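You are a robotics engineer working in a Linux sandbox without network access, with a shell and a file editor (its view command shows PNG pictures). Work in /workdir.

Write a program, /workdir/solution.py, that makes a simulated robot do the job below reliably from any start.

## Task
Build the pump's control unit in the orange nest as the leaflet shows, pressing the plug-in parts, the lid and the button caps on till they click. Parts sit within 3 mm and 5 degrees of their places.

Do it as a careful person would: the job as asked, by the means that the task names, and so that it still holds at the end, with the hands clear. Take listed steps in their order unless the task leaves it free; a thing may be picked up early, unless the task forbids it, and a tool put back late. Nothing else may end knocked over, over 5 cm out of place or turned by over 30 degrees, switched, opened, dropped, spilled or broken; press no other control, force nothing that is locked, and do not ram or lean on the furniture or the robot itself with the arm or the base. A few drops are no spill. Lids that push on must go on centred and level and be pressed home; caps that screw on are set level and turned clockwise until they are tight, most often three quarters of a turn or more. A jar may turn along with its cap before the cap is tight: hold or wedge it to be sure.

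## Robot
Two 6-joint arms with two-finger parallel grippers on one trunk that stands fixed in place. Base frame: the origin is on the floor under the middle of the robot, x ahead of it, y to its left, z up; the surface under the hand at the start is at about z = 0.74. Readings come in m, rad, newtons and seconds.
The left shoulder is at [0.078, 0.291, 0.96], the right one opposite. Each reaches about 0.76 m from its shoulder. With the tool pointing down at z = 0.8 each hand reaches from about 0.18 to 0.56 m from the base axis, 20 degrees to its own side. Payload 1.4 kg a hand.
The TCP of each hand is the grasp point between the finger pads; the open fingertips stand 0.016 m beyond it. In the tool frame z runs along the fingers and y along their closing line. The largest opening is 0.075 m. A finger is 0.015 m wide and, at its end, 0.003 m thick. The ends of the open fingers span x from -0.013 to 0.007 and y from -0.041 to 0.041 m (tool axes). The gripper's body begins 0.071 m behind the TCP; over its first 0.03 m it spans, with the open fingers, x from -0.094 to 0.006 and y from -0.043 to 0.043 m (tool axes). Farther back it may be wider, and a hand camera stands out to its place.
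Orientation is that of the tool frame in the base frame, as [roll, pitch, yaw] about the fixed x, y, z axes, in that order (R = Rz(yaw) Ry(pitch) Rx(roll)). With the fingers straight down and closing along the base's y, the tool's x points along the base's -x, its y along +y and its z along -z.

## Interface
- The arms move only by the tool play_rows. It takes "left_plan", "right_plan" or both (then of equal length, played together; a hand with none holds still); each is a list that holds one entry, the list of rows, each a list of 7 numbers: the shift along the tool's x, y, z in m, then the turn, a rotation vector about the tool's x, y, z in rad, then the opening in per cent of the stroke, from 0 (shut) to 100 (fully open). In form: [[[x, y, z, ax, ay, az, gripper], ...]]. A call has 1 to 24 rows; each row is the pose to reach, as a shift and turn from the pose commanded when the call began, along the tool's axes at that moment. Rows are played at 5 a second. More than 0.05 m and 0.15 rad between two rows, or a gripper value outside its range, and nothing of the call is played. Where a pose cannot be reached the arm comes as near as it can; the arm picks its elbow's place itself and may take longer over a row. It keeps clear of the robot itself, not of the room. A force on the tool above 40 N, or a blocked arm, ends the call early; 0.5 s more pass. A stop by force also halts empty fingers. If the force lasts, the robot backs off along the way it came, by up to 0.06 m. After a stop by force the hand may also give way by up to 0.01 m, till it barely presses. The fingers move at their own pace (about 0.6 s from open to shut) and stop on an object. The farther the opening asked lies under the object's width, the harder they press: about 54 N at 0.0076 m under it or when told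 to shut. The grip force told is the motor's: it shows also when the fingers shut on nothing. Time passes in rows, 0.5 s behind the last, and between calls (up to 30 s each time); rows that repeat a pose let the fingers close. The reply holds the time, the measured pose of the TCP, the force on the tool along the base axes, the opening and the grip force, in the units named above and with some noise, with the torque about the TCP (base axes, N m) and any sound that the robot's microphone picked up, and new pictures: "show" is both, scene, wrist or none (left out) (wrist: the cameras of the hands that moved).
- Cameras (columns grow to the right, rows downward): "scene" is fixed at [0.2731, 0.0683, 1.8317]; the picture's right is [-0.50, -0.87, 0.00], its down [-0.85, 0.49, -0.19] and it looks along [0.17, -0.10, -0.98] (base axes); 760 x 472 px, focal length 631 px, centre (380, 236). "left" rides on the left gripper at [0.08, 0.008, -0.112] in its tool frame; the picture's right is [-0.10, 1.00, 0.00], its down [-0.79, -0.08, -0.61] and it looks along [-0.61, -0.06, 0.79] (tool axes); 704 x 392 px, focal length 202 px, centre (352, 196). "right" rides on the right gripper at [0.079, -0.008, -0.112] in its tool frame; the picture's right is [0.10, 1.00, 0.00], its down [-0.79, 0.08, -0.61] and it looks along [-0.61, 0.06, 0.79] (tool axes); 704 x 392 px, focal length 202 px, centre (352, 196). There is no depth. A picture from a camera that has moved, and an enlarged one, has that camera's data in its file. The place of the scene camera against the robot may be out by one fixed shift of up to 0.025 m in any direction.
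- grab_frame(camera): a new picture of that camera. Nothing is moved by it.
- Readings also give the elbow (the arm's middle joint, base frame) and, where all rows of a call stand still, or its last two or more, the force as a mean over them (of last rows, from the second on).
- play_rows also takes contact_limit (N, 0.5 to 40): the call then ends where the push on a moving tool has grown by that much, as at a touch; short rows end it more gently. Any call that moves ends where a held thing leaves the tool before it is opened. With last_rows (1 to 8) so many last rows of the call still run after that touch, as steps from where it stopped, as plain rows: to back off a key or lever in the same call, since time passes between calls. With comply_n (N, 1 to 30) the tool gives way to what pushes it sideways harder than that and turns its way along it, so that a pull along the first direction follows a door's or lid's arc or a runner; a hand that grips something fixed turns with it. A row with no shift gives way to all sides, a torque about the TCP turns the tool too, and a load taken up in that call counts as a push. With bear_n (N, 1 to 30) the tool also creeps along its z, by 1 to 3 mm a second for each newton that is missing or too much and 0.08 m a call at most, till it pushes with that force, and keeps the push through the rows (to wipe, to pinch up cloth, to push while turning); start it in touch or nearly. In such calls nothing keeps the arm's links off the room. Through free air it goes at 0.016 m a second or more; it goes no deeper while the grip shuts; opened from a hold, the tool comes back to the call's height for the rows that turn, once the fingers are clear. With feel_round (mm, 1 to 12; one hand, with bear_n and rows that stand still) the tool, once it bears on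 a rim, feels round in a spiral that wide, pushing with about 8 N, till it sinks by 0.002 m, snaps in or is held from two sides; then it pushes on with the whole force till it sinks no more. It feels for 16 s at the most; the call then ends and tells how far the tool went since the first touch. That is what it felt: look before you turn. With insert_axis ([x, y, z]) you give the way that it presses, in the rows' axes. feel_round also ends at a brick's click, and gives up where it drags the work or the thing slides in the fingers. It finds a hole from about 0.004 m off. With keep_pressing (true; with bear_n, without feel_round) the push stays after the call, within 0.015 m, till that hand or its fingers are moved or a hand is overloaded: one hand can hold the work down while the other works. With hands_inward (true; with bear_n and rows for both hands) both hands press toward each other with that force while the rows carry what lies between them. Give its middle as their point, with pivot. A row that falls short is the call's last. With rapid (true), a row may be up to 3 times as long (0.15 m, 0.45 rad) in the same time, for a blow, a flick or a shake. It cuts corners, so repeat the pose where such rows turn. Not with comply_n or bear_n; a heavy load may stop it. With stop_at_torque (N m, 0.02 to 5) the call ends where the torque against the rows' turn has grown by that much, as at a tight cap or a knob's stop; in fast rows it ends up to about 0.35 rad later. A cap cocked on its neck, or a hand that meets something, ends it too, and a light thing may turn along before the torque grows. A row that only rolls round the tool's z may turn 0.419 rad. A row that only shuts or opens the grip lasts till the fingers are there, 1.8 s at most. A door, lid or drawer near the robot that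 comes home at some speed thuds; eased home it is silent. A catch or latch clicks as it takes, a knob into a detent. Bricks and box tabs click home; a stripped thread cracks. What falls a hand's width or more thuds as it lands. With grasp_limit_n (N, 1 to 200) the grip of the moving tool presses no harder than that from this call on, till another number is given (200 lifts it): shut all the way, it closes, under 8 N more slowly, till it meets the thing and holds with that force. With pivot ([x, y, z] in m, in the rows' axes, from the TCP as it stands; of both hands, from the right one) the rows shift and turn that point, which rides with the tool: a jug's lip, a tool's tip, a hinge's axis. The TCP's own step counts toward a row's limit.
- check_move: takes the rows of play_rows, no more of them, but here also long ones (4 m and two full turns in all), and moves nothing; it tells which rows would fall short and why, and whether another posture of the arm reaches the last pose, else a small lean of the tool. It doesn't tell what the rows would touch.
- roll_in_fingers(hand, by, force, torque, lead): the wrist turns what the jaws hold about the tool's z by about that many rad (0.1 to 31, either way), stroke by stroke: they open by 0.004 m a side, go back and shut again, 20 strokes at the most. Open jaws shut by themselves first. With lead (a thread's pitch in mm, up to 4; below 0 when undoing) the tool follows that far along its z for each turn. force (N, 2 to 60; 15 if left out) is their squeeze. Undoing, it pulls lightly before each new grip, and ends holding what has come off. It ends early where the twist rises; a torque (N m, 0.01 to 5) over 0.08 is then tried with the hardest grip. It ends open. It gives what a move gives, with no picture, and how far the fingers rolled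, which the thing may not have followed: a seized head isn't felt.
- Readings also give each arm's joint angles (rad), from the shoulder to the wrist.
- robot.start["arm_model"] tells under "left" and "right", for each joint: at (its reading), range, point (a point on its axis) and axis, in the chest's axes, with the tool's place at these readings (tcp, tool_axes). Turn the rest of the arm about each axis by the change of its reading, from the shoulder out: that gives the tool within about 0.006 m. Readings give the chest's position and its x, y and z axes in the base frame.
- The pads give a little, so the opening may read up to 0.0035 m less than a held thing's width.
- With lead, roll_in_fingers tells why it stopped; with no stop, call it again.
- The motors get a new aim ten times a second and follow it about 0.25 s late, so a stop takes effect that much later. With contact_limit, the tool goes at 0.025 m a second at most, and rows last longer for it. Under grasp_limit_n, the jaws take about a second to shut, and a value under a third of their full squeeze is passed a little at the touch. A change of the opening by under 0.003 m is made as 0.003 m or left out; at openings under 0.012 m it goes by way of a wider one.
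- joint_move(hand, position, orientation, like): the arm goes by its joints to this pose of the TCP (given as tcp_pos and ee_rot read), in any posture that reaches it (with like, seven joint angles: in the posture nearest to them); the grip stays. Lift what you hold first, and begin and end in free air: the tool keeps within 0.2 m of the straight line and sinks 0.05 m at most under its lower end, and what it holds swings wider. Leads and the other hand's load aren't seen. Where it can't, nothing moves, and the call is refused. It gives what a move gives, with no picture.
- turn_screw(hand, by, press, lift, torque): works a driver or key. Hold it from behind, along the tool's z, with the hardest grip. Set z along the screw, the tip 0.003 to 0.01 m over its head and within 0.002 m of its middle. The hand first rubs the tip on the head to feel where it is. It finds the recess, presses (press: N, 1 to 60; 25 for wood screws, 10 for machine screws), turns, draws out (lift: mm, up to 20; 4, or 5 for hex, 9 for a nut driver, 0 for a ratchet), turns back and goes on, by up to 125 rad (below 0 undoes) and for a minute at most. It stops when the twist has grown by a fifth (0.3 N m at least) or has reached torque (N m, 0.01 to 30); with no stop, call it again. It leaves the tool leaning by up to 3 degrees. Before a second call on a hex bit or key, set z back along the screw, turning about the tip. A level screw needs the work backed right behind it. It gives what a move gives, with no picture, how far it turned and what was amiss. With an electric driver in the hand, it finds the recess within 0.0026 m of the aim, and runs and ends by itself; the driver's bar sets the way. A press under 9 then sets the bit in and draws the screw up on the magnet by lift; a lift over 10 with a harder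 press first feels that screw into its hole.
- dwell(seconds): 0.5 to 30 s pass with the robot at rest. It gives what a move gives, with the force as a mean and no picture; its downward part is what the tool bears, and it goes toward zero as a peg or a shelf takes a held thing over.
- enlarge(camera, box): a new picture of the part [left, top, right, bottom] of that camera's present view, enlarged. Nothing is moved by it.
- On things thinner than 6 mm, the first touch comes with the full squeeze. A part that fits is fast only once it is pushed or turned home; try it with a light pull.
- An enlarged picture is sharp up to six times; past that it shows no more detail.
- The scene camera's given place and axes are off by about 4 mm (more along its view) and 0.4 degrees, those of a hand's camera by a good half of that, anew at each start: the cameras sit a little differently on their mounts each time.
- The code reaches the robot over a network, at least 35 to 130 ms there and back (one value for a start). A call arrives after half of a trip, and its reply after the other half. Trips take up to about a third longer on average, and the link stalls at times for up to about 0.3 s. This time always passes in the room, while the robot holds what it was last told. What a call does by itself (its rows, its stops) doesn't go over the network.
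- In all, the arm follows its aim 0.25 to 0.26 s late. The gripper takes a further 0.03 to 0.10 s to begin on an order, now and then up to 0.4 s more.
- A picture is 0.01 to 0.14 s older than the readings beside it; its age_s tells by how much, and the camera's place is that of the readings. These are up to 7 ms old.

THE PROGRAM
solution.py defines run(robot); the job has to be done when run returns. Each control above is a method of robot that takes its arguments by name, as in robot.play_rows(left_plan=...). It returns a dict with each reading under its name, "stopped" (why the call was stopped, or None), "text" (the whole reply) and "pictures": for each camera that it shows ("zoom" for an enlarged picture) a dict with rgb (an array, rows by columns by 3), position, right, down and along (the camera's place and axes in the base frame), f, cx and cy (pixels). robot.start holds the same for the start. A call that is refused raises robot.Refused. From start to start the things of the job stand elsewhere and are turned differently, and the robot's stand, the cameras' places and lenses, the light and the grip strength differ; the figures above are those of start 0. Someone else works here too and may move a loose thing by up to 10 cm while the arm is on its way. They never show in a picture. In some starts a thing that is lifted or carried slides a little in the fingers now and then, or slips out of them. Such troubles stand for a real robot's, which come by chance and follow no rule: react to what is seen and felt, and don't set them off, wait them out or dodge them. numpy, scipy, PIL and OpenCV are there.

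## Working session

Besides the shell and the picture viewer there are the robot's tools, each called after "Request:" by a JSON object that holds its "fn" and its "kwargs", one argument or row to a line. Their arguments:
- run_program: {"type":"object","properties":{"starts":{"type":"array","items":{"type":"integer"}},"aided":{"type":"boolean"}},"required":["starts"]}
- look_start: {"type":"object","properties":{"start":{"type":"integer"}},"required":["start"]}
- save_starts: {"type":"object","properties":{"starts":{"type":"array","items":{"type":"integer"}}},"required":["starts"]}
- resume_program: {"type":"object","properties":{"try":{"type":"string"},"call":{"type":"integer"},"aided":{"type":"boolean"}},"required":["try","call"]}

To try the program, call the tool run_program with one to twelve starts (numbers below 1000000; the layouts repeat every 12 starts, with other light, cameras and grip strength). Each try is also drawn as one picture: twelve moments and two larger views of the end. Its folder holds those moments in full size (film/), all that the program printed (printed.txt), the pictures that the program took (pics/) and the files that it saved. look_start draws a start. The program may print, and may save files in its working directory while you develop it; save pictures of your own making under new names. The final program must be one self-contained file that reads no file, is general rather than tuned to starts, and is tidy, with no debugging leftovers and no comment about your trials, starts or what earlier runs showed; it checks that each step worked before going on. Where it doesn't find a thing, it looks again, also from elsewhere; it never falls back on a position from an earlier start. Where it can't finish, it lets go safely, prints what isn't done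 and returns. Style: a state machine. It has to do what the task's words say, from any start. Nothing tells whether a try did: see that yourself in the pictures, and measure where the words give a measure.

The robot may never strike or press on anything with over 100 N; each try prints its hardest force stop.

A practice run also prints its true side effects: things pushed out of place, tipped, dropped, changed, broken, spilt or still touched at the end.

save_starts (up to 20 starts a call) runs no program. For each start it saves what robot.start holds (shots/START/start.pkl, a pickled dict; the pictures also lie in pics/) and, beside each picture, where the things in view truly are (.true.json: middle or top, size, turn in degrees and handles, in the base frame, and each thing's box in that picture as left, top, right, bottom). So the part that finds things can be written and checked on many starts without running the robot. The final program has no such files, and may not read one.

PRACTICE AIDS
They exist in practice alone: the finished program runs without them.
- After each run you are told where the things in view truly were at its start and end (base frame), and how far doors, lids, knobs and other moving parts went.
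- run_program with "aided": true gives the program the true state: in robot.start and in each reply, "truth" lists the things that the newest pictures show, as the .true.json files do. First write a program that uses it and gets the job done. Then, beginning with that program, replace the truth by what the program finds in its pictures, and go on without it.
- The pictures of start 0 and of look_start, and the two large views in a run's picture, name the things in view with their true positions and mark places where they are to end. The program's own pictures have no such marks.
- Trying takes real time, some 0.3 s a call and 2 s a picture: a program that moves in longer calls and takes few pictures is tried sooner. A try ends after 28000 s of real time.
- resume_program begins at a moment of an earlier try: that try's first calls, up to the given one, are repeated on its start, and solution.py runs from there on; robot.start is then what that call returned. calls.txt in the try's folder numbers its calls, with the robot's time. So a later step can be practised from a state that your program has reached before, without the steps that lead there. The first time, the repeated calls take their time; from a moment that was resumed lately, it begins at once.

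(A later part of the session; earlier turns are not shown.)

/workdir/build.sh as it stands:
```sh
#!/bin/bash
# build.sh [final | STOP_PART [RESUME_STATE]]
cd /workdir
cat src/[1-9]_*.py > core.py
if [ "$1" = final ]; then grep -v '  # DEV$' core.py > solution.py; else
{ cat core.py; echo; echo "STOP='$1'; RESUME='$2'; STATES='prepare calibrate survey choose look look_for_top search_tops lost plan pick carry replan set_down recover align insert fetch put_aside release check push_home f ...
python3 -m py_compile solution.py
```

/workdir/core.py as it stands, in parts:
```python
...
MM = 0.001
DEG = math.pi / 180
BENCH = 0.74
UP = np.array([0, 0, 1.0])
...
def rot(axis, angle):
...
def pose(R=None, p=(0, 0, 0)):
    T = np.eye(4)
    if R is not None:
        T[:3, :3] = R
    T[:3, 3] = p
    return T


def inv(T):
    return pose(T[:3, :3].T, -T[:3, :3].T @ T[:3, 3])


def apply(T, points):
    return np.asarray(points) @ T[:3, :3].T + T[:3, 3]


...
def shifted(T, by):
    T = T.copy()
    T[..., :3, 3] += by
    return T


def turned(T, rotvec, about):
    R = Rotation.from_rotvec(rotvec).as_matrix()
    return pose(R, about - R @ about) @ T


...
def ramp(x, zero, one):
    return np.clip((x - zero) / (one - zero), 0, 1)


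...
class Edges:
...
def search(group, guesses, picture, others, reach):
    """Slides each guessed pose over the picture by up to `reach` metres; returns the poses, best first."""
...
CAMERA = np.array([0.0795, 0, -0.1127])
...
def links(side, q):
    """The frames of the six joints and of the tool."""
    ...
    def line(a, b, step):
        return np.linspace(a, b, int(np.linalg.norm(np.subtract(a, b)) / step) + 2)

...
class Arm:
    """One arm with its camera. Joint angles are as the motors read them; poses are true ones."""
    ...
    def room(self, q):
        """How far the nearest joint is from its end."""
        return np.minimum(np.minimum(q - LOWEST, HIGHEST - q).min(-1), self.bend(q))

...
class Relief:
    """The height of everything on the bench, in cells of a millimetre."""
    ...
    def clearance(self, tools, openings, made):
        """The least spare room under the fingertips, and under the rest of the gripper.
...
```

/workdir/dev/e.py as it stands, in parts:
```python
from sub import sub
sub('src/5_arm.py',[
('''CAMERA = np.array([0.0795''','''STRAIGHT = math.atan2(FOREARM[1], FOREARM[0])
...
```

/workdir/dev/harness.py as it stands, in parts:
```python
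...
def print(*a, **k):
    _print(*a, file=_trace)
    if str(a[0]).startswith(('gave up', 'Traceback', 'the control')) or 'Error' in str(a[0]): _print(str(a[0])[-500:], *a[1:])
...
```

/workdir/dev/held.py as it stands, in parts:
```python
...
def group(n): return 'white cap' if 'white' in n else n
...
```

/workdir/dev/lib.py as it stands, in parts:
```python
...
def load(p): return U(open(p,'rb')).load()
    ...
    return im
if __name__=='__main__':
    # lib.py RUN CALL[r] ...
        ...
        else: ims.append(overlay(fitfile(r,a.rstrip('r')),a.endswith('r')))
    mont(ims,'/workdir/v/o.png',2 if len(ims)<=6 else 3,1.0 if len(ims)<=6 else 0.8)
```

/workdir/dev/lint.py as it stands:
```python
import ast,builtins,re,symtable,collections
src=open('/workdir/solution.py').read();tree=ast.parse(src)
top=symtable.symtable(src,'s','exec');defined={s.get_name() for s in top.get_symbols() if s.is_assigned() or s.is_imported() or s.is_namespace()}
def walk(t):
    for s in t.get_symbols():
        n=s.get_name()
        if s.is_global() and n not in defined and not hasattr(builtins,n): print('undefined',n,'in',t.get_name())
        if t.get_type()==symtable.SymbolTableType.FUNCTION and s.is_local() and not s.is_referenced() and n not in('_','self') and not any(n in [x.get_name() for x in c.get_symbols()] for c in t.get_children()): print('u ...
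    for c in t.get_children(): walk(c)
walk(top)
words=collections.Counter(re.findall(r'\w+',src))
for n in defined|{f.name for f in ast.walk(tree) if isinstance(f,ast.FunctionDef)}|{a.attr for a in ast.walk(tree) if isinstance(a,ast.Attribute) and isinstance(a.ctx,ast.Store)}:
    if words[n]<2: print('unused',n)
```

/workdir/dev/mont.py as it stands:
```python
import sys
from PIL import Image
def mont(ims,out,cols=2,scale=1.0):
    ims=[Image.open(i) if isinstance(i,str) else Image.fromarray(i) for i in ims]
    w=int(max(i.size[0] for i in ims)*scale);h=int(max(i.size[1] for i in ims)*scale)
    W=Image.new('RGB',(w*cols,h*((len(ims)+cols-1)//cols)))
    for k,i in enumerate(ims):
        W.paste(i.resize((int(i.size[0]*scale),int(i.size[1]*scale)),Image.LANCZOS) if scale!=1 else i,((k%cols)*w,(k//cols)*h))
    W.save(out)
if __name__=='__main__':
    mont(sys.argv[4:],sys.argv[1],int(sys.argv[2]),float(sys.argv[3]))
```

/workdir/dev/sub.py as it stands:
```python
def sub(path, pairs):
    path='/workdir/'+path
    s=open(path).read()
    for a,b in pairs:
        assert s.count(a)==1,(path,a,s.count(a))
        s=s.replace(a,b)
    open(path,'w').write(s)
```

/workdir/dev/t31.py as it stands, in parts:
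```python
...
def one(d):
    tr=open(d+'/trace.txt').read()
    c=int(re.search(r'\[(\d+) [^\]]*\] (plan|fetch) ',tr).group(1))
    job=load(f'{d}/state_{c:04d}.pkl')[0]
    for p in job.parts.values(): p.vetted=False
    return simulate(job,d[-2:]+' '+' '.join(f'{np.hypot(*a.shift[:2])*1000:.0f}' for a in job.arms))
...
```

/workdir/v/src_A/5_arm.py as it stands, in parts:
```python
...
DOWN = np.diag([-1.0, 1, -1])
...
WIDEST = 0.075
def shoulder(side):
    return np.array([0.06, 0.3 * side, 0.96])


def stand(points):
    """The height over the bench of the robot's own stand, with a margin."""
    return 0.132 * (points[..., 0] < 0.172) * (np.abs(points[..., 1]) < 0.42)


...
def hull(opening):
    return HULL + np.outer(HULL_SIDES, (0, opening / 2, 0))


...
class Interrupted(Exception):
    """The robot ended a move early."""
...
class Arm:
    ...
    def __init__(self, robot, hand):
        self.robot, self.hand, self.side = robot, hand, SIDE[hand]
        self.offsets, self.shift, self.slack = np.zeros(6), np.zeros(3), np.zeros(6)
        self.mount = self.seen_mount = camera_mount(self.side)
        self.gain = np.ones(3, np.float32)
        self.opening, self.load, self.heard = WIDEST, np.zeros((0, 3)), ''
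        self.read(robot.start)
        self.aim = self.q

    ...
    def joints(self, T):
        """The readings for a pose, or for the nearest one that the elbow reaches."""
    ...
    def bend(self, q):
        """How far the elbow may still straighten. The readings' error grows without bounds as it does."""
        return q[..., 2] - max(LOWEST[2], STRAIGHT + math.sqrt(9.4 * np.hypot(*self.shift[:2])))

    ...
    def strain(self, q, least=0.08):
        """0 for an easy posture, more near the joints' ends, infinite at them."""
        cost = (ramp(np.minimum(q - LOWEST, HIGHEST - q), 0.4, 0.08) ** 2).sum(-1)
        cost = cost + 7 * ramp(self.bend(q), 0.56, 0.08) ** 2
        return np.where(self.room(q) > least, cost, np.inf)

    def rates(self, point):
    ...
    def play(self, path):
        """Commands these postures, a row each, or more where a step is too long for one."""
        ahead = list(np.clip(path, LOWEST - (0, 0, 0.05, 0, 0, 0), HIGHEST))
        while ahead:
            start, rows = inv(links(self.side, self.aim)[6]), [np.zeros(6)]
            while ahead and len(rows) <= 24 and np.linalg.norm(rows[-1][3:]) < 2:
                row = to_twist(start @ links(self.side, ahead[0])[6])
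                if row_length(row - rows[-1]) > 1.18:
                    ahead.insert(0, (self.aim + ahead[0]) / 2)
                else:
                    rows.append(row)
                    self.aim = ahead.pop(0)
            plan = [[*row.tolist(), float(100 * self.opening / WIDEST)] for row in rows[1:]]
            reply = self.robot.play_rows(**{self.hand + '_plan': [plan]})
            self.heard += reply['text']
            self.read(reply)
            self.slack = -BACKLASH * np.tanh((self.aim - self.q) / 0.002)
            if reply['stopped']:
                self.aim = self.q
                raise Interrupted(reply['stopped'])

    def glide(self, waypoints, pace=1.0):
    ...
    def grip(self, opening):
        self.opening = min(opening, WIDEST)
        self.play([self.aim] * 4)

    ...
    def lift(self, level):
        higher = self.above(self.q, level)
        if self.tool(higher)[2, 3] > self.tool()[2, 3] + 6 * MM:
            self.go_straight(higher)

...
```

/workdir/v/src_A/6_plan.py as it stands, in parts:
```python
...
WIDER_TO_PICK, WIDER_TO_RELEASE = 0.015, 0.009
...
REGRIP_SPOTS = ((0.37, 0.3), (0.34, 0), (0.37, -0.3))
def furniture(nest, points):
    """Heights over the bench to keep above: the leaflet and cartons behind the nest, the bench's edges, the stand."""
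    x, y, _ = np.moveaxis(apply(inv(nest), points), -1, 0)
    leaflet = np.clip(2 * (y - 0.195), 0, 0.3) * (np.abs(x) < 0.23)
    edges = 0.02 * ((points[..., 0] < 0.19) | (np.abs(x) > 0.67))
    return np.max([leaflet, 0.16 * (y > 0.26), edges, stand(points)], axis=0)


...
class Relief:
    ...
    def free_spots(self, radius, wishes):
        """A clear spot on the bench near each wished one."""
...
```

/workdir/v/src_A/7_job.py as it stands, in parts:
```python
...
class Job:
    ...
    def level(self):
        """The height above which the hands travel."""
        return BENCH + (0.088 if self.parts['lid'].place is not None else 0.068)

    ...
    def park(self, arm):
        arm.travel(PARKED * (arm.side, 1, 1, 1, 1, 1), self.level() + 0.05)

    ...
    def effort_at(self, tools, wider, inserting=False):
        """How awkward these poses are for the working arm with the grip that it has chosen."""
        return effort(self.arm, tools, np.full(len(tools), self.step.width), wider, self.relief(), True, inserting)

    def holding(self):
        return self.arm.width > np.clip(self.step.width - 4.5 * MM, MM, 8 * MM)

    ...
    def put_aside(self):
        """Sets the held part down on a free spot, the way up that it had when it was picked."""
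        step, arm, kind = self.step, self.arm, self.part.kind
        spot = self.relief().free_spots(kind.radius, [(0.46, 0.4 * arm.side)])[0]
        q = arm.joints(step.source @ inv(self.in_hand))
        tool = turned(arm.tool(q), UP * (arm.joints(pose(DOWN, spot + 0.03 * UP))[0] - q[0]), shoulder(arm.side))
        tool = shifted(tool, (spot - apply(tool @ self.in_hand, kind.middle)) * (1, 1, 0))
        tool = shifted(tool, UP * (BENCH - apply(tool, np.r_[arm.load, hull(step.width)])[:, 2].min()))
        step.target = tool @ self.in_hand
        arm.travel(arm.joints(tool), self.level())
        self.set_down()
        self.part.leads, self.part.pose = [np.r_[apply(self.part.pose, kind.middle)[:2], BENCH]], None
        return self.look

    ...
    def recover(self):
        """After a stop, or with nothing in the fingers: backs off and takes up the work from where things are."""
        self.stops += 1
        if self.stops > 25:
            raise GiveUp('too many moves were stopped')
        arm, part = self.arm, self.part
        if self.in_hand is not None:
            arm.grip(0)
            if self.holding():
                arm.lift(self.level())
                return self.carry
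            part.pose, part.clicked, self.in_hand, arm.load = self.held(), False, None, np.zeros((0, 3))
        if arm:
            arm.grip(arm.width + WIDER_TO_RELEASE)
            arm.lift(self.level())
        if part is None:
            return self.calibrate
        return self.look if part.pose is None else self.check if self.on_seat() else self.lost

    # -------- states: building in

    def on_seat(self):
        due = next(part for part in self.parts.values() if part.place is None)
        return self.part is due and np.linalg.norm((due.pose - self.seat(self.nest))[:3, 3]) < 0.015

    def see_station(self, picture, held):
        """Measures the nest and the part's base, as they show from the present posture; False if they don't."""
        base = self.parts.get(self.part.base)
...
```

```bash
cd /workdir && cp v/final_A.py solution.py && cd dev && python3 - <<'EOF'
from lib import *
import collections,re
D=[]
for s in range(4): D+=pickle.load(open(f'/workdir/runs/032_start{s}/checks.pkl','rb'))
c=collections.Counter(re.sub(r'[0-9.]+','N',t)[:200] for _,_,t in D)
for k,v in c.most_common(8): print(v,k)
print([t for _,_,t in D if 'body' in t][3][:900])
EOF
```

```text
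2333 every row is in reach
40 left hand would fall short: row N, N, N (row N: the arm would meet the robot's body; short by N m and N rad; no clear posture reaches the last pose from here)
40 left hand would fall short: row N, N (row N: the arm would meet the robot's body; short by N m and N rad; no clear posture reaches the last pose from here)
40 right hand would fall short: row N, N (row N: the arm would meet the robot's body; short by N m and N rad; no clear posture reaches the last pose from here)
35 right hand would fall short: row N, N, N (row N: the arm would meet the robot's body; short by N m and N rad; no clear posture reaches the last pose from here)
24 left hand would fall short: row N (row N: the arm would meet the robot's body; short by N m and N rad; no clear posture reaches the last pose from here; it does with the tool turned by [-N, N, -N] rad
21 right hand would fall short: row N (row N: the arm would meet the robot's body; short by N m and N rad; no clear posture reaches the last pose from here)
19 right hand would fall short: row N (row N: the arm would meet the robot's body; short by N m and N rad; no clear posture reaches the last pose from here; it does with the tool turned by [-N, N, -N] ra
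left hand would fall short: row 14, 15, 16 (row 14: the arm would meet the robot's body; short by 0.014 m and 0.07 rad; no clear posture reaches the last pose from here)
```

```bash
cd /workdir/dev && cat > body.py <<'EOF'
from lib import *
import re
D=[]
for s in range(4): D+=pickle.load(open(f'/workdir/runs/032_start{s}/checks.pkl','rb'))
X=[];Y=[]
for side,path,t in D:
    if 'every row' in t: k=17
    elif 'body' in t: k=int(re.search(r'\(row (\d+)',t).group(1))
    else: continue
    if k>=2: X.append((side,path[min(k,17)-2]));Y.append(0)
    if k<=16: X.append((side,path[k-1]));Y.append(1)
Y=np.array(Y)
F=np.array([np.diag([1,s,1,1])@np.array(links(s,q)) for s,q in X])
Q=np.array([q*(s,1,1,1,s,s) for s,q in X])
if __name__=='__main__':
    print(len(Y),Y.sum())
    pts={'elbow':F[:,2,:3,3],'wrist':F[:,3,:3,3],'roll':F[:,4,:3,3],'tcp':F[:,6,:3,3],'cam':apply(F[:,6],CAMERA[None])[:,0] if False else F[:,6,:3,:3]@CAMERA+F[:,6,:3,3],'rack':F[:,6,:3,:3]@np.array([-0.094,0,-0.085])+F[:,6,:3,3]}
    im=np.full((1000,1500,3),255,np.uint8)
    for i,(n,p) in enumerate(pts.items()):
        ox,oy=(i%3)*500,(i//3)*500
        for v in np.arange(-0.4,0.7,0.1):
            cv2.line(im,(ox+int(250-v*450),oy),(ox+int(250-v*450),oy+240),(220,220,220))
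        for lab in (0,1):
            for a in p[Y==lab]:
                c=(255,0,0) if lab else (0,140,0)
                cv2.circle(im,(ox+int(300-a[1]*450),oy+int(220-a[0]*450)),1,c,-1)
                cv2.circle(im,(ox+int(100+a[0]*700),oy+int(490-(a[2]-0.72)*450)),1,c,-1)
        cv2.putText(im,n,(ox+5,oy+15),0,0.5,(0,0,0))
    cv2.imwrite('/workdir/v/o.png',im[...,::-1])
    for n,p in pts.items():
        print(n,'ok min x',p[Y==0,0].min().round(3),'bad x pct',np.percentile(p[Y==1,0],[5,25,50,75,95]).round(3))
EOF
python3 body.py
```

```text
3247 457
elbow ok min x -0.125 bad x pct [-0.07  0.04  0.1   0.12  0.15]
wrist ok min x 0.045 bad x pct [0.12 0.17 0.2  0.22 0.26]
roll ok min x 0.045 bad x pct [0.14 0.18 0.21 0.23 0.26]
tcp ok min x 0.15 bad x pct [0.17 0.19 0.21 0.24 0.3 ]
cam ok min x 0.015 bad x pct [0.07 0.12 0.17 0.22 0.3 ]
rack ok min x 0.074 bad x pct [0.15 0.2  0.23 0.27 0.32]
```

View /workdir/v/o.png

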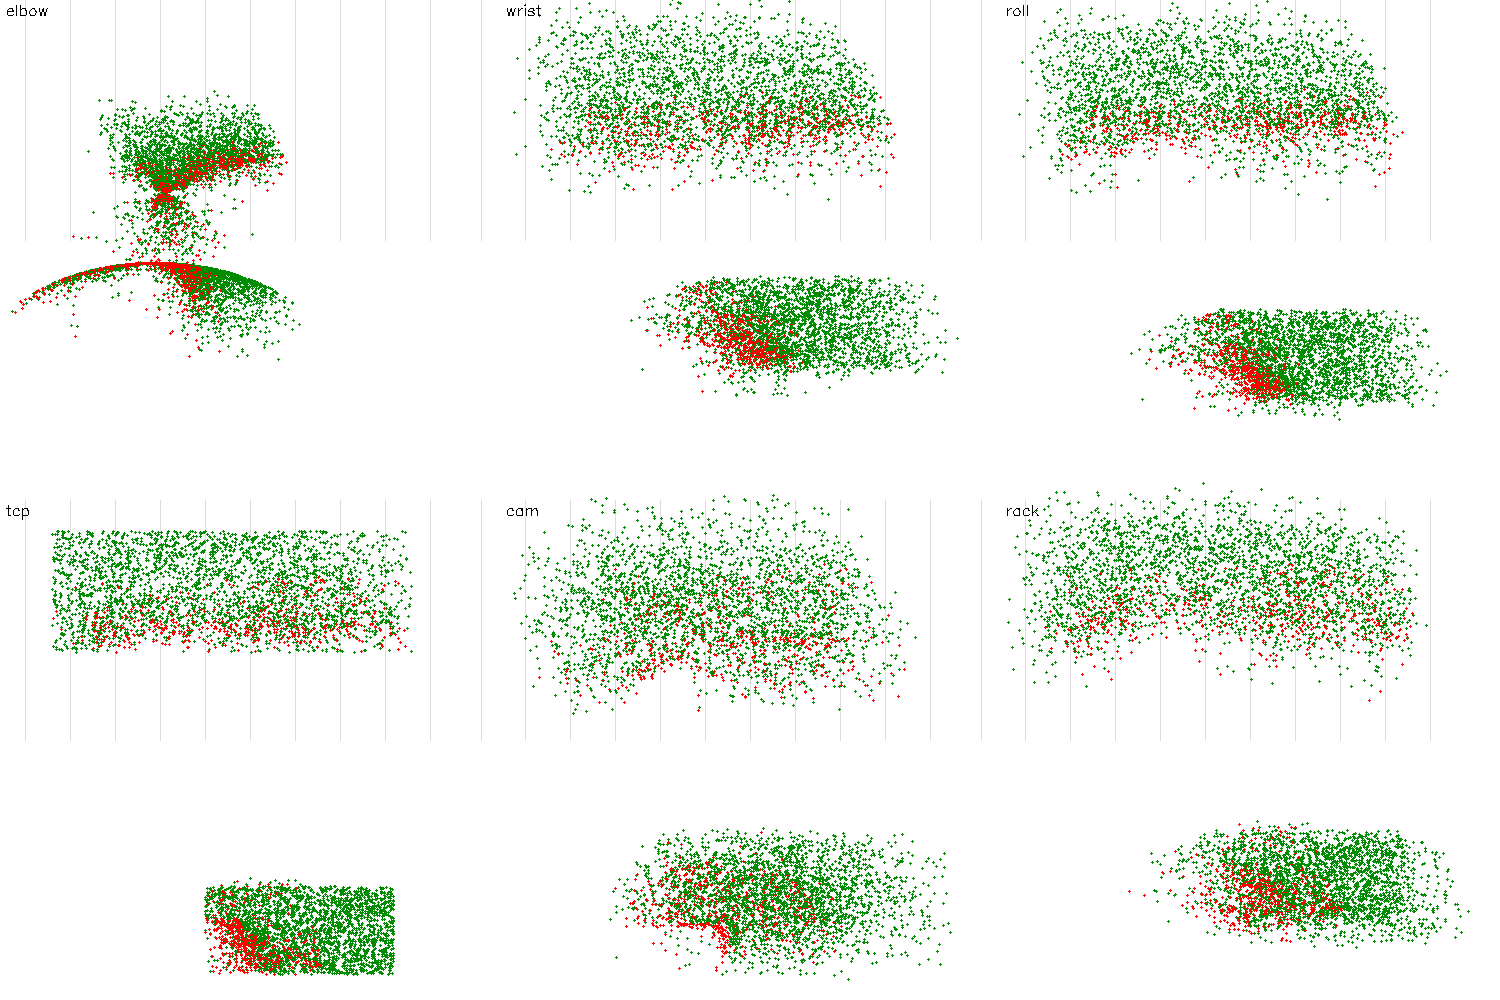

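```bash
cd /workdir/dev && cat > body2.py <<'EOF'
from body import *
def slab(p,x=0.165,z=0.865,y=0.5):
    d=np.stack([p[...,0]-x,np.abs(p[...,1])-y,p[...,2]-z],-1)
    return np.linalg.norm(np.maximum(d,0),axis=-1)+np.minimum(d.max(-1),0)
def seg(p,a,b):
    t=np.clip(((p-a)*(b-a)).sum(-1)/((b-a)**2).sum(-1),0,1)
    return np.linalg.norm(p-a-t[...,None]*(b-a),axis=-1)
G=np.array([(x,y,z) for x in np.arange(-0.1,0.101,0.01) for y in (0,0.02,0.04,0.06) for z in np.arange(-0.24,0.021,0.01)])
def P(G): return np.einsum('nij,gj->gni',F[:,6,:3,:3],G)+F[None,:,6,:3,3]
# mirrored frames: y of the tool is mirrored too, so use both signs
P1,P2=P(G),P(G*(1,-1,1))
obs={}
for y in (0.36,0.38,0.4,0.42,0.45,0.5): obs[f'slab{y}']=lambda p,y=y: slab(p,y=y)
obs['column']=lambda p: seg(p,np.array([0.06,0.3,0.8]),np.array([0.06,0.3,0.96]))
obs['shoulder']=lambda p: np.linalg.norm(p-F[None,:,1,:3,3],axis=-1)
obs['upper']=lambda p: seg(p,F[None,:,1,:3,3],F[None,:,2,:3,3])
obs['trunk']=lambda p: seg(p,np.array([0,0,0.8]),np.array([0,0,1.3]))
dist={k:np.minimum(f(P1),f(P2)) for k,f in obs.items()}
left=Y==1
for it in range(9):
    best=None
    for k,d in dist.items():
        r=np.sort(d[:,Y==0],axis=1)[:,3]
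        cov=(d[:,left]<r[:,None]).sum(1)
        g=cov.argmax()
        if best is None or cov[g]>best[0]: best=(cov[g],k,g,r[g])
    n,k,g,r=best
    left=left&~(dist[k][g]<r)
    print(n,k,G[g].round(3),round(r,4),'left',left.sum())
print(np.c_[Q[left],F[left,6,:3,3]][:20].round(2))
EOF
python3 body2.py
```

```text
143 slab0.42 [-0.02  0.02 -0.04] 0.0328 left 314
81 slab0.4 [ 0.08  0.   -0.12] 0.0095 left 233
48 slab0.45 [-0.    0.04  0.01] -0.0007 left 185
42 slab0.45 [-0.08  0.04 -0.07] 0.0196 left 143
27 slab0.45 [-0.    0.06 -0.06] 0.0019 left 116
26 upper [ 0.09  0.   -0.13] 0.0553 left 90
18 column [-0.03  0.   -0.07] 0.1315 left 72
17 slab0.45 [ 0.1   0.   -0.13] -0.0045 left 55
10 slab0.42 [-0.01  0.04 -0.05] 0.0191 left 45
[[-0.64 -0.24  2.62  0.54 -0.09 -0.24  0.2   0.19  0.84]
 [-0.68 -0.16  2.47  0.79 -0.25  1.79  0.18  0.1   0.87]
 [-1.01  0.04  2.36  0.34 -0.13 -0.11  0.2   0.04  0.85]
 [-0.69  0.21  2.43  0.46  0.59  1.28  0.28  0.19  0.8 ]
 [-0.19 -0.6   2.4   1.3   0.02  0.95  0.16  0.25  0.94]
 [-0.34 -0.86  2.62  0.88  0.32  0.61  0.22  0.27  0.92]
 [ 0.9  -0.24  2.56  0.89 -0.12  1.23  0.2   0.38  0.86]
 [ 0.48 -0.79  2.66  0.49  0.22  0.21  0.24  0.43  0.93]
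 [-0.87  0.28  2.3   0.5  -0.2  -1.06  0.24  0.1   0.79]
 [-0.88 -0.46  2.51  1.19  0.02 -1.84  0.18  0.22  0.9 ]
 [-0.93  0.69  1.8   0.61 -0.94 -1.4   0.2  -0.07  0.8 ]
 [-1.02  0.09  2.31  0.42 -0.06  0.03  0.2   0.05  0.84]
 [-1.19  0.9   1.3   0.67 -0.25 -0.65  0.23 -0.16  0.79]
 [-0.35 -0.69  2.76  0.38  0.12  0.11  0.27  0.24  0.89]
 [ 1.46 -0.82  2.9   0.55 -0.76 -0.87  0.17  0.44  0.87]
 [-0.71  0.28  2.53  0.02  0.56  0.92  0.31  0.16  0.77]
 [-0.98  0.04  2.3   0.58 -0.07 -0.28  0.21  0.09  0.85]
 [-1.39  0.32  1.95  0.92  0.59  1.59  0.17 -0.    0.86]
 [-0.37 -0.77  2.51  0.75  0.39  0.36  0.26  0.28  0.96]
 [-0.74 -0.23  2.58  0.49 -0.14 -0.08  0.2   0.15  0.85]]
```

```bash
cd /workdir/dev && cat > body3.py <<'EOF'
from body import *
nest=pose(rot('z',-90*DEG),(0.52,0.1,0.7484))
relief=Relief(nest,[])
T=np.array([links(s,q)[6] for s,q in X])
tips,rest=relief.clearance(T,np.full(len(T),0.075),np.ones(len(T),bool))
ok=np.minimum(tips,rest)>=0
print('accepted & refused',(ok&(Y==1)).sum(),'accepted & fine',(ok&(Y==0)).sum(),'rejected & fine',(~ok&(Y==0)).sum())
b=ok&(Y==1)
def seg(p,a,b):
    t=np.clip(((p-a)*(b-a)).sum(-1)/((b-a)**2).sum(-1),0,1)
    return np.linalg.norm(p-a-t[...,None]*(b-a),axis=-1)
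cam=F[:,6,:3,:3]@CAMERA+F[:,6,:3,3]
low=b&(F[:,6,2,3]<0.87)
print(low.sum())
print(np.c_[Q,F[:,6,:3,3],np.minimum(tips,rest)*1000,F[:,3,:3,3],cam][low][:45].round(2))
EOF
python3 body3.py
```

```text
accepted & refused 66 accepted & fine 2294 rejected & fine 496
18
[[ 0.91 -0.38  2.78  0.38 -0.18 -0.45  0.18  0.43  0.82 12.96  0.14  0.4   1.06  0.07  0.39  0.9 ]
 [ 0.87  0.23  2.51  0.45 -0.45 -1.69  0.23  0.45  0.77 16.26  0.21  0.48  1.01  0.14  0.54  0.84]
 [ 0.75 -0.13  2.5   0.72  0.06  0.41  0.19  0.41  0.85  0.67  0.21  0.44  1.09  0.16  0.33  0.95]
 [-0.33 -0.14  2.52  0.7  -0.05  0.01  0.22  0.24  0.84 66.91  0.25  0.24  1.09  0.14  0.27  0.95]
 [ 1.21  0.4   2.36  0.74 -0.9  -1.79  0.23  0.45  0.8  21.12  0.16  0.55  1.    0.11  0.52  0.8 ]
 [ 0.73  0.25  2.42  0.61  0.22  1.97  0.24  0.45  0.78 24.44  0.25  0.47  1.03  0.33  0.41  0.87]
 [ 0.07 -0.27  2.53  0.67 -0.06 -0.03  0.25  0.3   0.86 70.49  0.24  0.31  1.11  0.14  0.31  0.96]
 [ 1.12  0.15  2.33  0.82 -0.1   0.63  0.18  0.45  0.84 60.56  0.17  0.53  1.06  0.19  0.39  0.96]
 [ 0.56 -0.22  2.71  0.43 -0.19 -0.13  0.22  0.37  0.82  2.88  0.2   0.38  1.06  0.12  0.34  0.91]
 [ 1.22  0.31  2.46  0.61 -0.82 -1.72  0.22  0.46  0.79 29.78  0.14  0.53  1.01  0.09  0.52  0.81]
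 [ 0.77  0.21  2.43  0.66 -0.24 -1.88  0.22  0.45  0.79 15.47  0.24  0.47  1.03  0.17  0.55  0.87]
 [ 0.86 -0.33  2.81  0.29  0.09 -0.04  0.16  0.45  0.81  2.53  0.15  0.4   1.05  0.09  0.35  0.89]
 [ 1.08 -0.12  2.6   0.53 -0.25 -0.09  0.17  0.44  0.83 27.11  0.15  0.47  1.07  0.1   0.37  0.92]
 [ 0.68  0.14  2.58  0.41  0.44  1.62  0.21  0.46  0.78  2.77  0.23  0.43  1.02  0.29  0.37  0.85]
 [ 1.11  0.26  2.42  0.63 -0.27  0.22  0.18  0.43  0.8  17.67  0.17  0.52  1.02  0.15  0.38  0.93]
 [-0.1  -0.03  2.49  0.8   0.16  0.23  0.2   0.3   0.84 69.96  0.27  0.28  1.07  0.14  0.27  0.95]
 [ 0.96  0.    2.63  0.4  -0.03  1.64  0.23  0.45  0.8  33.84  0.17  0.46  1.04  0.28  0.41  0.92]
 [ 0.96 -0.15  2.49  0.76 -0.05  0.2   0.17  0.42  0.85 49.45  0.17  0.46  1.09  0.13  0.35  0.96]]
```

```bash
cd /workdir/dev && cat > body4.py <<'EOF'
from body import *
import core
nest=pose(rot('z',-90*DEG),(0.52,0.1,0.7484))
T=np.array([links(s,q)[6] for s,q in X])
def furn(nest,points): return core.stand(points)
core.furniture=furn
low=F[:,6,2,3]<0.9
for ymax,r,xs,h in [(0.42,0,0.172,0.132),(0.47,0,0.172,0.132),(0.52,0,0.172,0.132),(0.52,0.08,0.172,0.132),(0.52,0.1,0.172,0.132),(0.52,0.11,0.172,0.132),(0.55,0.1,0.172,0.132),(0.52,0.1,0.18,0.14),(0.52,0.1,0.165,0.125)]:
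    def stand(points):
        x,y=points[...,0],np.abs(points[...,1])
        return np.maximum(h*(x<xs)*(y<ymax),0.3*(np.hypot(x-0.06,y-0.3)<r))
    core.stand=stand
    relief=Relief(nest,[])
    tips,rest=relief.clearance(T,np.full(len(T),0.075),np.ones(len(T),bool))
    ok=np.minimum(tips,rest)>=0
    print(ymax,r,xs,h,'accepted & refused',(ok&(Y==1)).sum(),(ok&(Y==1)&low).sum(),'accepted & fine',(ok&(Y==0)).sum(),'rejected & fine',(~ok&(Y==0)).sum())
    if (ymax,r,xs)==(0.52,0.1,0.172):
        cam=F[:,6,:3,:3]@CAMERA+F[:,6,:3,3]
        print(np.c_[Q,F[:,6,:3,3],np.minimum(tips,rest)*1000,cam][ok&(Y==1)][:25].round(2))
EOF
python3 body4.py
```

```text
0.42 0 0.172 0.132 accepted & refused 66 26 accepted & fine 2303 rejected & fine 487
0.47 0 0.172 0.132 accepted & refused 51 11 accepted & fine 2244 rejected & fine 546
0.52 0 0.172 0.132 accepted & refused 51 11 accepted & fine 2218 rejected & fine 572
0.52 0.08 0.172 0.132 accepted & refused 0 0 accepted & fine 2118 rejected & fine 672
0.52 0.1 0.172 0.132 accepted & refused 0 0 accepted & fine 2055 rejected & fine 735
[]
0.52 0.11 0.172 0.132 accepted & refused 0 0 accepted & fine 2007 rejected & fine 783
0.55 0.1 0.172 0.132 accepted & refused 0 0 accepted & fine 2051 rejected & fine 739
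0.52 0.1 0.18 0.14 accepted & refused 0 0 accepted & fine 1889 rejected & fine 901
0.52 0.1 0.165 0.125 accepted & refused 0 0 accepted & fine 2246 rejected & fine 544
```

```bash
cd /workdir/dev && grep -n "free_spots" ../src/*.py && sed -n 1,89p ../src/1_geo.py | grep -n -A7 "^def turned\|^def shifted\|^def apply\|^def rot" | head -50; sed -n 1,32p ../src/1_geo.py
```

```text
../src/6_plan.py:75:    def free_spots(self, radius, wishes):
../src/6_plan.py:187:        spots = relief.free_spots(kind.radius, REGRIP_SPOTS)
../src/7_job.py:534:        spot = self.relief().free_spots(kind.radius, [(0.46, 0.4 * arm.side)])[0]
34:def rot(axis, angle):
35-    c, s = math.cos(angle), math.sin(angle)
36-    if axis == 'x':
37-        return np.array([[1, 0, 0], [0, c, -s], [0, s, c]])
38-    if axis == 'y':
39-        return np.array([[c, 0, s], [0, 1, 0], [-s, 0, c]])
40-    return np.array([[c, -s, 0], [s, c, 0], [0, 0, 1]])
41-
--
55:def apply(T, points):
56-    return np.asarray(points) @ T[:3, :3].T + T[:3, 3]
57-
58-
59-def from_twist(v):
60-    """Pose from a shift and a rotation vector."""
61-    return pose(Rotation.from_rotvec(v[3:]).as_matrix(), v[:3])
62-
--
73:def shifted(T, by):
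74-    T = T.copy()
75-    T[..., :3, 3] += by
76-    return T
77-
78-
79:def turned(T, rotvec, about):
80-    R = Rotation.from_rotvec(rotvec).as_matrix()
81-    return pose(R, about - R @ about) @ T
82-
83-
84-def unit(v):
85-    return v / np.maximum(np.linalg.norm(v, axis=-1, keepdims=True), 1e-12)
86-
"""Builds the pump's control unit in the orange nest.

The hand cameras find every part by fitting a model of its edges. Each arm first calibrates
itself on the nest. A planner chooses hand and grip, and sets a part down in between where it
has to be stood up, turned or handed over. A state machine (class Job) takes the parts in the
leaflet's order:

    prepare -> calibrate -> survey -> choose -> finish
    choose -> look -> look_for_top -> choose                     finding a part
    choose -> plan -> pick -> carry -> set_down -> choose        turning it or handing it over
    choose -> fetch -> pick -> carry -> put_aside -> look        bringing it within reach
    carry -> align -> insert -> release -> check -> choose       building it in
    check -> push_home -> check                                  if it hasn't clicked
    recover -> lost -> search_tops or survey                     if it has slipped or been moved
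"""
import contextlib
import functools
import itertools
import math

import cv2
import numpy as np
from scipy.optimize import least_squares
from scipy.spatial.transform import Rotation

MM = 0.001
DEG = math.pi / 180
BENCH = 0.74
UP = np.array([0, 0, 1.0])


# ---------------------------------------------------------------- rigid motions
```

```bash
cd /workdir/dev && python3 - <<'EOF'
from sub import sub
sub('src/5_arm.py',[
('''    """The height over the bench of the robot's own stand, with a margin."""
    return 0.132 * (points[..., 0] < 0.172) * (np.abs(points[..., 1]) < 0.42)
''','''    """The height over the bench of the robot's own stand and of the shoulders on it, with a margin."""
    x, y = points[..., 0], np.abs(points[..., 1])
    return np.maximum(0.132 * (x < 0.172) * (y < 0.47), 0.3 * (np.hypot(x - 0.06, y - 0.3) < 0.085))
'''),
('''        self.opening, self.load, self.heard = WIDEST, np.zeros((0, 3)), ''
''','''        self.opening, self.load, self.heard = WIDEST, np.zeros((0, 3)), ''
        self.barred = np.zeros((0, 6))    # postures at which the robot would go no farther
'''),
('''        cost = cost + 7 * ramp(self.bend(q), 0.56, 0.08) ** 2
''','''        cost = cost + 7 * ramp(self.bend(q), 0.56, 0.08) ** 2
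        cost = cost + 5 * (np.abs(q[..., None, :] - self.barred).max(-1) < 0.35).sum(-1)
'''),
('''            if reply['stopped']:
                self.aim = self.q
                raise Interrupted(reply['stopped'])
''','''            short = 'out of reach' in reply['text']
            if short:
                self.barred = np.r_[self.barred, [self.q]]
            if short or reply['stopped']:
                self.aim = self.q
                raise Interrupted(reply['stopped'] or 'a pose was out of reach')
'''),
])
sub('src/6_plan.py',[
('''(points[..., 0] < 0.19)''','''(points[..., 0] < 0.11)'''),
('''    def free_spots(self, radius, wishes):
        """A clear spot on the bench near each wished one."""
        free = cv2.distanceTransform((self.exact < BENCH + MM).astype(np.uint8), cv2.DIST_L2, 5)[::10, ::10] * MM
        cells, spots = self.GRID[::10, ::10], []
        for wish in wishes:
            merit = np.minimum(free - radius, 0.09) - 0.3 * np.linalg.norm(cells[..., :2] - wish, axis=-1)
            reach = np.hypot(cells[..., 0] - shoulder(1)[0], np.abs(cells[..., 1]) - shoulder(1)[1])
            merit -= 2 * (free < radius + 0.015) + (np.abs(reach - 0.36) > 0.14)
            spots.append(cells[np.unravel_index(merit.argmax(), merit.shape)])
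        return spots
''','''    def free_spots(self, radius, wish):
        """Spots on the bench and their costs, best first: clear ones in easy reach and near the wished one."""
        free = cv2.distanceTransform((self.exact < BENCH + MM).astype(np.uint8), cv2.DIST_L2, 5) * MM
        free, spots = free[::10, ::10].ravel(), self.GRID[::10, ::10].reshape(-1, 3)
        reach = np.hypot(spots[:, 0] - shoulder(1)[0], np.abs(spots[:, 1]) - shoulder(1)[1])
        costs = 0.3 * np.linalg.norm(spots[:, :2] - wish, axis=1) - np.minimum(free - radius, 0.09)
        costs += 2 * (free < radius + 0.015) + (np.abs(reach - 0.36) > 0.14)
        return spots[costs.argsort()], np.sort(costs)
'''),
('''        spots = relief.free_spots(kind.radius, REGRIP_SPOTS)
''','''        spots = [relief.free_spots(kind.radius, wish)[0][0] for wish in REGRIP_SPOTS]
'''),
])
sub('src/7_job.py',[
('''        """Sets the held part down on a free spot, the way up that it had when it was picked."""
        step, arm, kind = self.step, self.arm, self.part.kind
        spot = self.relief().free_spots(kind.radius, [(0.46, 0.4 * arm.side)])[0]
        q = arm.joints(step.source @ inv(self.in_hand))
        tool = turned(arm.tool(q), UP * (arm.joints(pose(DOWN, spot + 0.03 * UP))[0] - q[0]), shoulder(arm.side))
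        tool = shifted(tool, (spot - apply(tool @ self.in_hand, kind.middle)) * (1, 1, 0))
        tool = shifted(tool, UP * (BENCH - apply(tool, np.r_[arm.load, hull(step.width)])[:, 2].min()))
        step.target = tool @ self.in_hand
''','''        """Sets the held part down on a free spot that the hand reaches, the way up that it had when it was picked."""
        step, arm, kind = self.step, self.arm, self.part.kind
        tool, middle = step.source @ inv(self.in_hand), apply(step.source, kind.middle)
        tool = shifted(tool, UP * (BENCH - apply(tool, np.r_[arm.load, hull(step.width)])[:, 2].min()))
        spots, costs = (best[:1500] for best in self.relief().free_spots(kind.radius, (0.46, 0.4 * arm.side)))
        x, y, _ = (np.r_[[middle], spots] - shoulder(arm.side)).T
        tools = np.array([shifted(turned(tool, UP * turn, middle), (spot - middle) * (1, 1, 0))
                          for spot, turn in zip(spots, np.arctan2(y[1:], x[1:]) - math.atan2(y[0], x[0]))])
        costs += np.minimum(0.02 * self.effort_at(shifted(tools, 5 * MM * UP), WIDER_TO_PICK), 1.5)
        tool = tools[costs.argmin()]
        step.target = tool @ self.in_hand
'''),
('''            if self.holding():
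                arm.lift(self.level())
                return self.carry
''','''            if self.holding():
                self.back_off()
                return self.carry
'''),
('''            arm.grip(arm.width + WIDER_TO_RELEASE)
            arm.lift(self.level())
        if part is None:
            return self.calibrate
        return self.look if part.pose is None else self.check if self.on_seat() else self.lost
''','''            arm.grip(arm.width + WIDER_TO_RELEASE)
            self.back_off()
        if part is None:
            return self.calibrate
        return self.look if part.pose is None else self.check if self.on_seat() else self.lost

    def back_off(self):
        """Lifts the hand; from where the robot would go no farther it also draws it well away."""
        arm = self.arm
        cornered = (np.abs(arm.barred - arm.q).max(1) < 0.05).any()
        arm.lift(self.level())
        if cornered:
            self.park(arm)
'''),
])
EOF
cd .. && ./build.sh final && python3 dev/lint.py | head
```

```text
unused local x in __init__
unused local y in __init__
unused local segments in display_solids
unused local step in __init__
unused local eye in __init__
unused local .0 in genexpr
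unused local .0 in genexpr
unused local .0 in genexpr
unused local image in search
unused local .0 in genexpr
```

```bash
cd /workdir/dev && python3 - <<'EOF'
from sub import sub
sub('src/7_job.py',[
('''        step.target = tool @ self.in_hand
        arm.travel(arm.joints(tool), self.level())
''','''        step.target, step.final = tool @ self.in_hand, False
        arm.travel(arm.joints(tool), self.level())
''')])
EOF
sed -i 's/^def load(p): return U(open(p,.rb.)).load()/def load(p):\n    o=U(open(p,"rb")).load()\n    if isinstance(o,tuple) and isinstance(o[0],Job):\n        for a in o[0].arms: a.__dict__.setdefault("barred",np.zeros((0,6)))\n    return o/' lib.py
cd .. && ./build.sh final && cd dev && cat > t33.py <<'EOF'
from lib import *
import time
class Stop(Exception): pass
def travel(self,q,level): raise Stop(q)
Arm.travel=travel
for d in sorted(glob.glob('/workdir/runs/02[578]_start*')+glob.glob('/workdir/runs/031_start*')):
    for l in open(d+'/trace.txt'):
        if '] put_aside' in l:
            n=int(l[1:].split()[0])
            try: j,name,*_=load(f'{d}/state_{n:04d}.pkl')
            except Exception as e: continue
            if j.in_hand is None or name not in('put_aside','carry','replan','align'): continue
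            t=time.time()
            try: j.put_aside()
            except Stop as e:
                q=e.args[0];T=j.step.target@inv(j.in_hand)
                print(os.path.basename(d),n,j.part.name,j.arm.hand,T[:3,3],'tilt',round(math.degrees(math.acos(-T[2,2]))),'room',round(j.arm.room(q),2),'eff',j.effort_at(shifted(T,5*MM*UP)[None],WIDER_TO_PICK).round(1),round(time.time()-t,1))
EOF
python3 t33.py | head -60
```

```text
025_start36 519 fuse carrier left [0.46 0.39 0.76] tilt 30 room 0.72 eff [0.2] 1.4
025_start36 822 yellow cap right [ 0.46 -0.42  0.76] tilt 1 room 0.74 eff [0.] 0.8
025_start36 842 yellow cap right [ 0.46 -0.42  0.76] tilt 1 room 0.73 eff [0.] 0.9
025_start36 861 yellow cap right [ 0.46 -0.42  0.76] tilt 1 room 0.53 eff [0.] 0.9
025_start36 880 yellow cap right [ 0.46 -0.42  0.76] tilt 1 room 0.72 eff [0.] 1.1
025_start36 900 yellow cap right [ 0.46 -0.42  0.76] tilt 1 room 0.71 eff [0.] 0.9
025_start38 604 fuse carrier right [ 0.46 -0.4   0.76] tilt 8 room 0.5 eff [0.] 1.6
025_start40 712 first white cap left [0.46 0.4  0.76] tilt 1 room 0.78 eff [0.] 1.6
025_start40 764 second white cap right [ 0.45 -0.4   0.76] tilt 50 room 0.5 eff [0.6] 1.5
025_start43 94 lid right [ 0.45 -0.42  0.79] tilt 35 room 1.0 eff [0.3] 1.7
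025_start43 112 display right [ 0.36 -0.29  0.77] tilt 56 room 0.06 eff [1.8] 1.7
025_start43 771 yellow cap left [0.46 0.4  0.76] tilt 1 room 0.66 eff [0.] 1.8
025_start43 792 yellow cap left [0.46 0.4  0.76] tilt 1 room 0.78 eff [0.] 2.0
025_start43 811 yellow cap left [0.46 0.4  0.76] tilt 1 room 0.76 eff [0.] 1.7
025_start43 830 yellow cap left [0.46 0.4  0.76] tilt 1 room 0.74 eff [0.] 0.9
025_start43 849 yellow cap left [0.46 0.4  0.76] tilt 1 room 0.72 eff [0.] 1.7
025_start43 868 yellow cap left [0.46 0.4  0.76] tilt 1 room 0.7 eff [0.] 1.5
025_start44 96 fuse carrier right [ 0.43 -0.46  0.76] tilt 1 room 0.76 eff [0.] 1.1
025_start44 120 display right [ 0.33 -0.36  0.76] tilt 49 room 0.22 eff [0.9] 1.0
025_start45 105 first white cap left [0.45 0.38 0.76] tilt 40 room 0.67 eff [0.4] 1.3
025_start45 638 yellow cap right [ 0.45 -0.4   0.76] tilt 52 room 0.53 eff [0.7] 0.8
025_start46 94 capacitor left [0.47 0.3  0.76] tilt 47 room 0.69 eff [0.5] 1.2
027_start61 92 fuse carrier right [ 0.4  -0.45  0.76] tilt 17 room 1.0 eff [0.1] 1.0
027_start64 107 lid right [ 0.34 -0.37  0.8 ] tilt 23 room 0.5 eff [0.1] 1.0
027_start67 100 lid right [ 0.45 -0.42  0.8 ] tilt 35 room 1.01 eff [0.3] 0.8
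027_start67 124 display right [ 0.49 -0.52  0.77] tilt 55 room 0.83 eff [0.8] 0.8
027_start67 388 relay right [ 0.27 -0.42  0.76] tilt 34 room 0.82 eff [0.3] 1.0
027_start68 110 fuse carrier right [ 0.43 -0.46  0.76] tilt 1 room 0.75 eff [0.] 1.8
027_start68 133 display right [ 0.33 -0.36  0.76] tilt 50 room 0.22 eff [0.9] 1.0
027_start69 103 fuse carrier left [0.45 0.38 0.76] tilt 10 room 0.78 eff [0.] 0.6
027_start69 123 first white cap left [0.35 0.41 0.76] tilt 41 room 0.29 eff [0.5] 1.1
027_start70 95 capacitor left [0.47 0.3  0.76] tilt 47 room 0.69 eff [0.5] 0.9
027_start71 839 first white cap right [ 0.46 -0.39  0.76] tilt 34 room 0.52 eff [0.3] 1.1
028_start75 407 relay left [0.45 0.4  0.76] tilt 50 room 0.53 eff [0.6] 1.6
028_start76 103 lid right [ 0.34 -0.38  0.8 ] tilt 26 room 0.47 eff [0.2] 1.4
028_start78 673 display right [ 0.36 -0.3   0.79] tilt 18 room 0.65 eff [0.1] 1.6
028_start79 94 lid right [ 0.45 -0.42  0.8 ] tilt 35 room 1.0 eff [0.3] 1.7
028_start79 112 display right [ 0.36 -0.29  0.77] tilt 56 room 0.05 eff [1.8] 1.2
028_start80 108 display right [ 0.42 -0.46  0.76] tilt 47 room 0.59 eff [0.6] 1.2
028_start81 93 first white cap left [0.44 0.38 0.76] tilt 41 room 0.65 eff [0.4] 1.2
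028_start81 621 display left [0.48 0.5  0.77] tilt 2 room 0.44 eff [0.] 1.1
028_start82 97 capacitor left [0.47 0.3  0.76] tilt 50 room 0.66 eff [0.6] 1.9
031_start43 94 lid right [ 0.45 -0.42  0.79] tilt 38 room 0.96 eff [0.3] 1.0
031_start43 116 display right [ 0.36 -0.29  0.76] tilt 56 room 0.05 eff [1.8] 1.1
031_start55 93 lid right [ 0.45 -0.42  0.8 ] tilt 38 room 0.96 eff [0.4] 1.5
031_start55 120 display right [ 0.36 -0.29  0.76] tilt 56 room 0.04 eff [1.8] 1.1
031_start79 95 lid right [ 0.45 -0.42  0.79] tilt 38 room 0.95 eff [0.4] 1.2
031_start79 122 display right [ 0.36 -0.29  0.77] tilt 56 room 0.05 eff [1.8] 1.9
031_start79 151 display right [ 0.32 -0.28  0.77] tilt 10 room 0.84 eff [0.] 1.1
031_start91 96 lid right [ 0.44 -0.42  0.8 ] tilt 35 room 0.95 eff [0.3] 1.1
031_start91 123 display right [ 0.53 -0.34  0.77] tilt 56 room 0.77 eff [0.8] 1.0
```

```bash
cd /workdir/dev && sed -i 's/np.minimum(0.02 \* self.effort_at/np.minimum(0.1 * self.effort_at/' ../src/7_job.py && cd .. && ./build.sh final && cd dev && python3 t33.py | grep -v "tilt [0-9] \|025_start43 [78]" | awk '{print}' | cut -c1-110; cat t31.py
```

```text
025_start36 519 fuse carrier left [0.46 0.39 0.76] tilt 30 room 0.72 eff [0.2] 1.4
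025_start40 764 second white cap right [ 0.45 -0.4   0.76] tilt 50 room 0.5 eff [0.6] 1.3
025_start43 94 lid right [ 0.45 -0.42  0.79] tilt 35 room 1.0 eff [0.3] 0.8
025_start43 112 display right [ 0.55 -0.36  0.77] tilt 56 room 0.89 eff [0.8] 1.2
025_start44 120 display right [ 0.31 -0.5   0.76] tilt 49 room 0.39 eff [0.6] 1.1
025_start45 105 first white cap left [0.45 0.38 0.76] tilt 40 room 0.67 eff [0.4] 1.1
025_start45 638 yellow cap right [ 0.45 -0.4   0.76] tilt 52 room 0.53 eff [0.7] 1.0
025_start46 94 capacitor left [0.47 0.3  0.76] tilt 47 room 0.69 eff [0.5] 1.2
027_start61 92 fuse carrier right [ 0.4  -0.45  0.76] tilt 17 room 1.0 eff [0.1] 1.2
027_start64 107 lid right [ 0.34 -0.37  0.8 ] tilt 23 room 0.5 eff [0.1] 0.9
027_start67 100 lid right [ 0.45 -0.42  0.8 ] tilt 35 room 1.01 eff [0.3] 0.8
027_start67 124 display right [ 0.49 -0.52  0.77] tilt 55 room 0.83 eff [0.8] 0.9
027_start67 388 relay right [ 0.27 -0.42  0.76] tilt 34 room 0.82 eff [0.3] 1.1
027_start68 133 display right [ 0.31 -0.5   0.76] tilt 50 room 0.39 eff [0.6] 0.7
027_start69 103 fuse carrier left [0.45 0.38 0.76] tilt 10 room 0.78 eff [0.] 0.7
027_start69 123 first white cap left [0.36 0.42 0.76] tilt 41 room 0.34 eff [0.4] 0.7
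027_start70 95 capacitor left [0.47 0.3  0.76] tilt 47 room 0.69 eff [0.5] 0.7
027_start71 839 first white cap right [ 0.46 -0.39  0.76] tilt 34 room 0.52 eff [0.3] 0.7
028_start75 407 relay left [0.45 0.4  0.76] tilt 50 room 0.53 eff [0.6] 0.7
028_start76 103 lid right [ 0.34 -0.38  0.8 ] tilt 26 room 0.47 eff [0.2] 0.6
028_start78 673 display right [ 0.36 -0.3   0.79] tilt 18 room 0.65 eff [0.1] 0.7
028_start79 94 lid right [ 0.45 -0.42  0.8 ] tilt 35 room 1.0 eff [0.3] 0.6
028_start79 112 display right [ 0.54 -0.35  0.77] tilt 56 room 0.82 eff [0.8] 0.7
028_start80 108 display right [ 0.42 -0.46  0.76] tilt 47 room 0.59 eff [0.6] 0.8
028_start81 93 first white cap left [0.44 0.38 0.76] tilt 41 room 0.65 eff [0.4] 0.7
028_start82 97 capacitor left [0.47 0.3  0.76] tilt 50 room 0.66 eff [0.6] 0.8
031_start43 94 lid right [ 0.45 -0.42  0.79] tilt 38 room 0.96 eff [0.3] 0.6
031_start43 116 display right [ 0.55 -0.36  0.76] tilt 56 room 0.88 eff [0.8] 0.8
031_start55 93 lid right [ 0.45 -0.42  0.8 ] tilt 38 room 0.96 eff [0.4] 0.6
031_start55 120 display right [ 0.52 -0.3   0.76] tilt 56 room 0.71 eff [0.8] 0.7
031_start79 95 lid right [ 0.45 -0.42  0.79] tilt 38 room 0.95 eff [0.4] 0.7
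031_start79 122 display right [ 0.48 -0.52  0.77] tilt 56 room 0.81 eff [0.8] 0.8
031_start79 151 display right [ 0.32 -0.28  0.77] tilt 10 room 0.84 eff [0.] 0.8
031_start91 96 lid right [ 0.44 -0.42  0.8 ] tilt 35 room 0.95 eff [0.3] 0.7
031_start91 123 display right [ 0.53 -0.34  0.77] tilt 56 room 0.77 eff [0.8] 0.9
from lib import *
import multiprocessing as mp, re
def simulate(job,tag):
    line='';last=None
    def d(a,T): return f'{math.degrees(math.acos(min(1,-T[2,2])))*np.sign(-T[2,0]):.0f}/b{np.degrees(a.bend(a.joints(T))):.0f}'
    state=job.choose
    try:
      while state!=job.finish:
        state=state()
        if state==job.look: job.part.place=np.eye(4);state=job.choose;line+='?'
        if state==job.pick:
            p,st=job.part,job.step;a=st.arm
            if p is not last: line+=' | '+p.name[:4]+':'
            last=p;far=f'[{d(a,st.source@st.grip)}]' if a.bend(a.joints(st.source@st.grip))<15*DEG or st.target is None else ''
            if st.target is None:
                spot=job.relief().free_spots(p.kind.radius,[(0.46,0.4*a.side)])[0];line+=f' FETCH {a.hand[0]}{far}'
                p.pose=shifted(p.pose,(spot-apply(p.pose,p.kind.middle))*(1,1,0));p.vetted=False
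            else:
                line+=f' {a.hand[0]}{far}'+(f'>{d(a,st.target@st.grip)}' if st.final else '');p.pose=st.target
                if st.final: p.place=inv(job.nest)@job.seat(job.nest)
            state=job.choose
    except GiveUp as e: line+=f' GAVE UP {e} {(job.part.pose[:2,3]*1000).round()}'
    return f'{tag}{line}'
def one(d):
    tr=open(d+'/trace.txt').read()
    c=int(re.search(r'\[(\d+) [^\]]*\] (plan|fetch) ',tr).group(1))
    job=load(f'{d}/state_{c:04d}.pkl')[0]
    for p in job.parts.values(): p.vetted=False
    return simulate(job,d[-2:]+' '+' '.join(f'{np.hypot(*a.shift[:2])*1000:.0f}' for a in job.arms))
if __name__=='__main__':
    with mp.Pool(2) as p: print('\n'.join(p.map(one,sorted(glob.glob(f'/workdir/runs/{sys.argv[1]}_start*')))))
```

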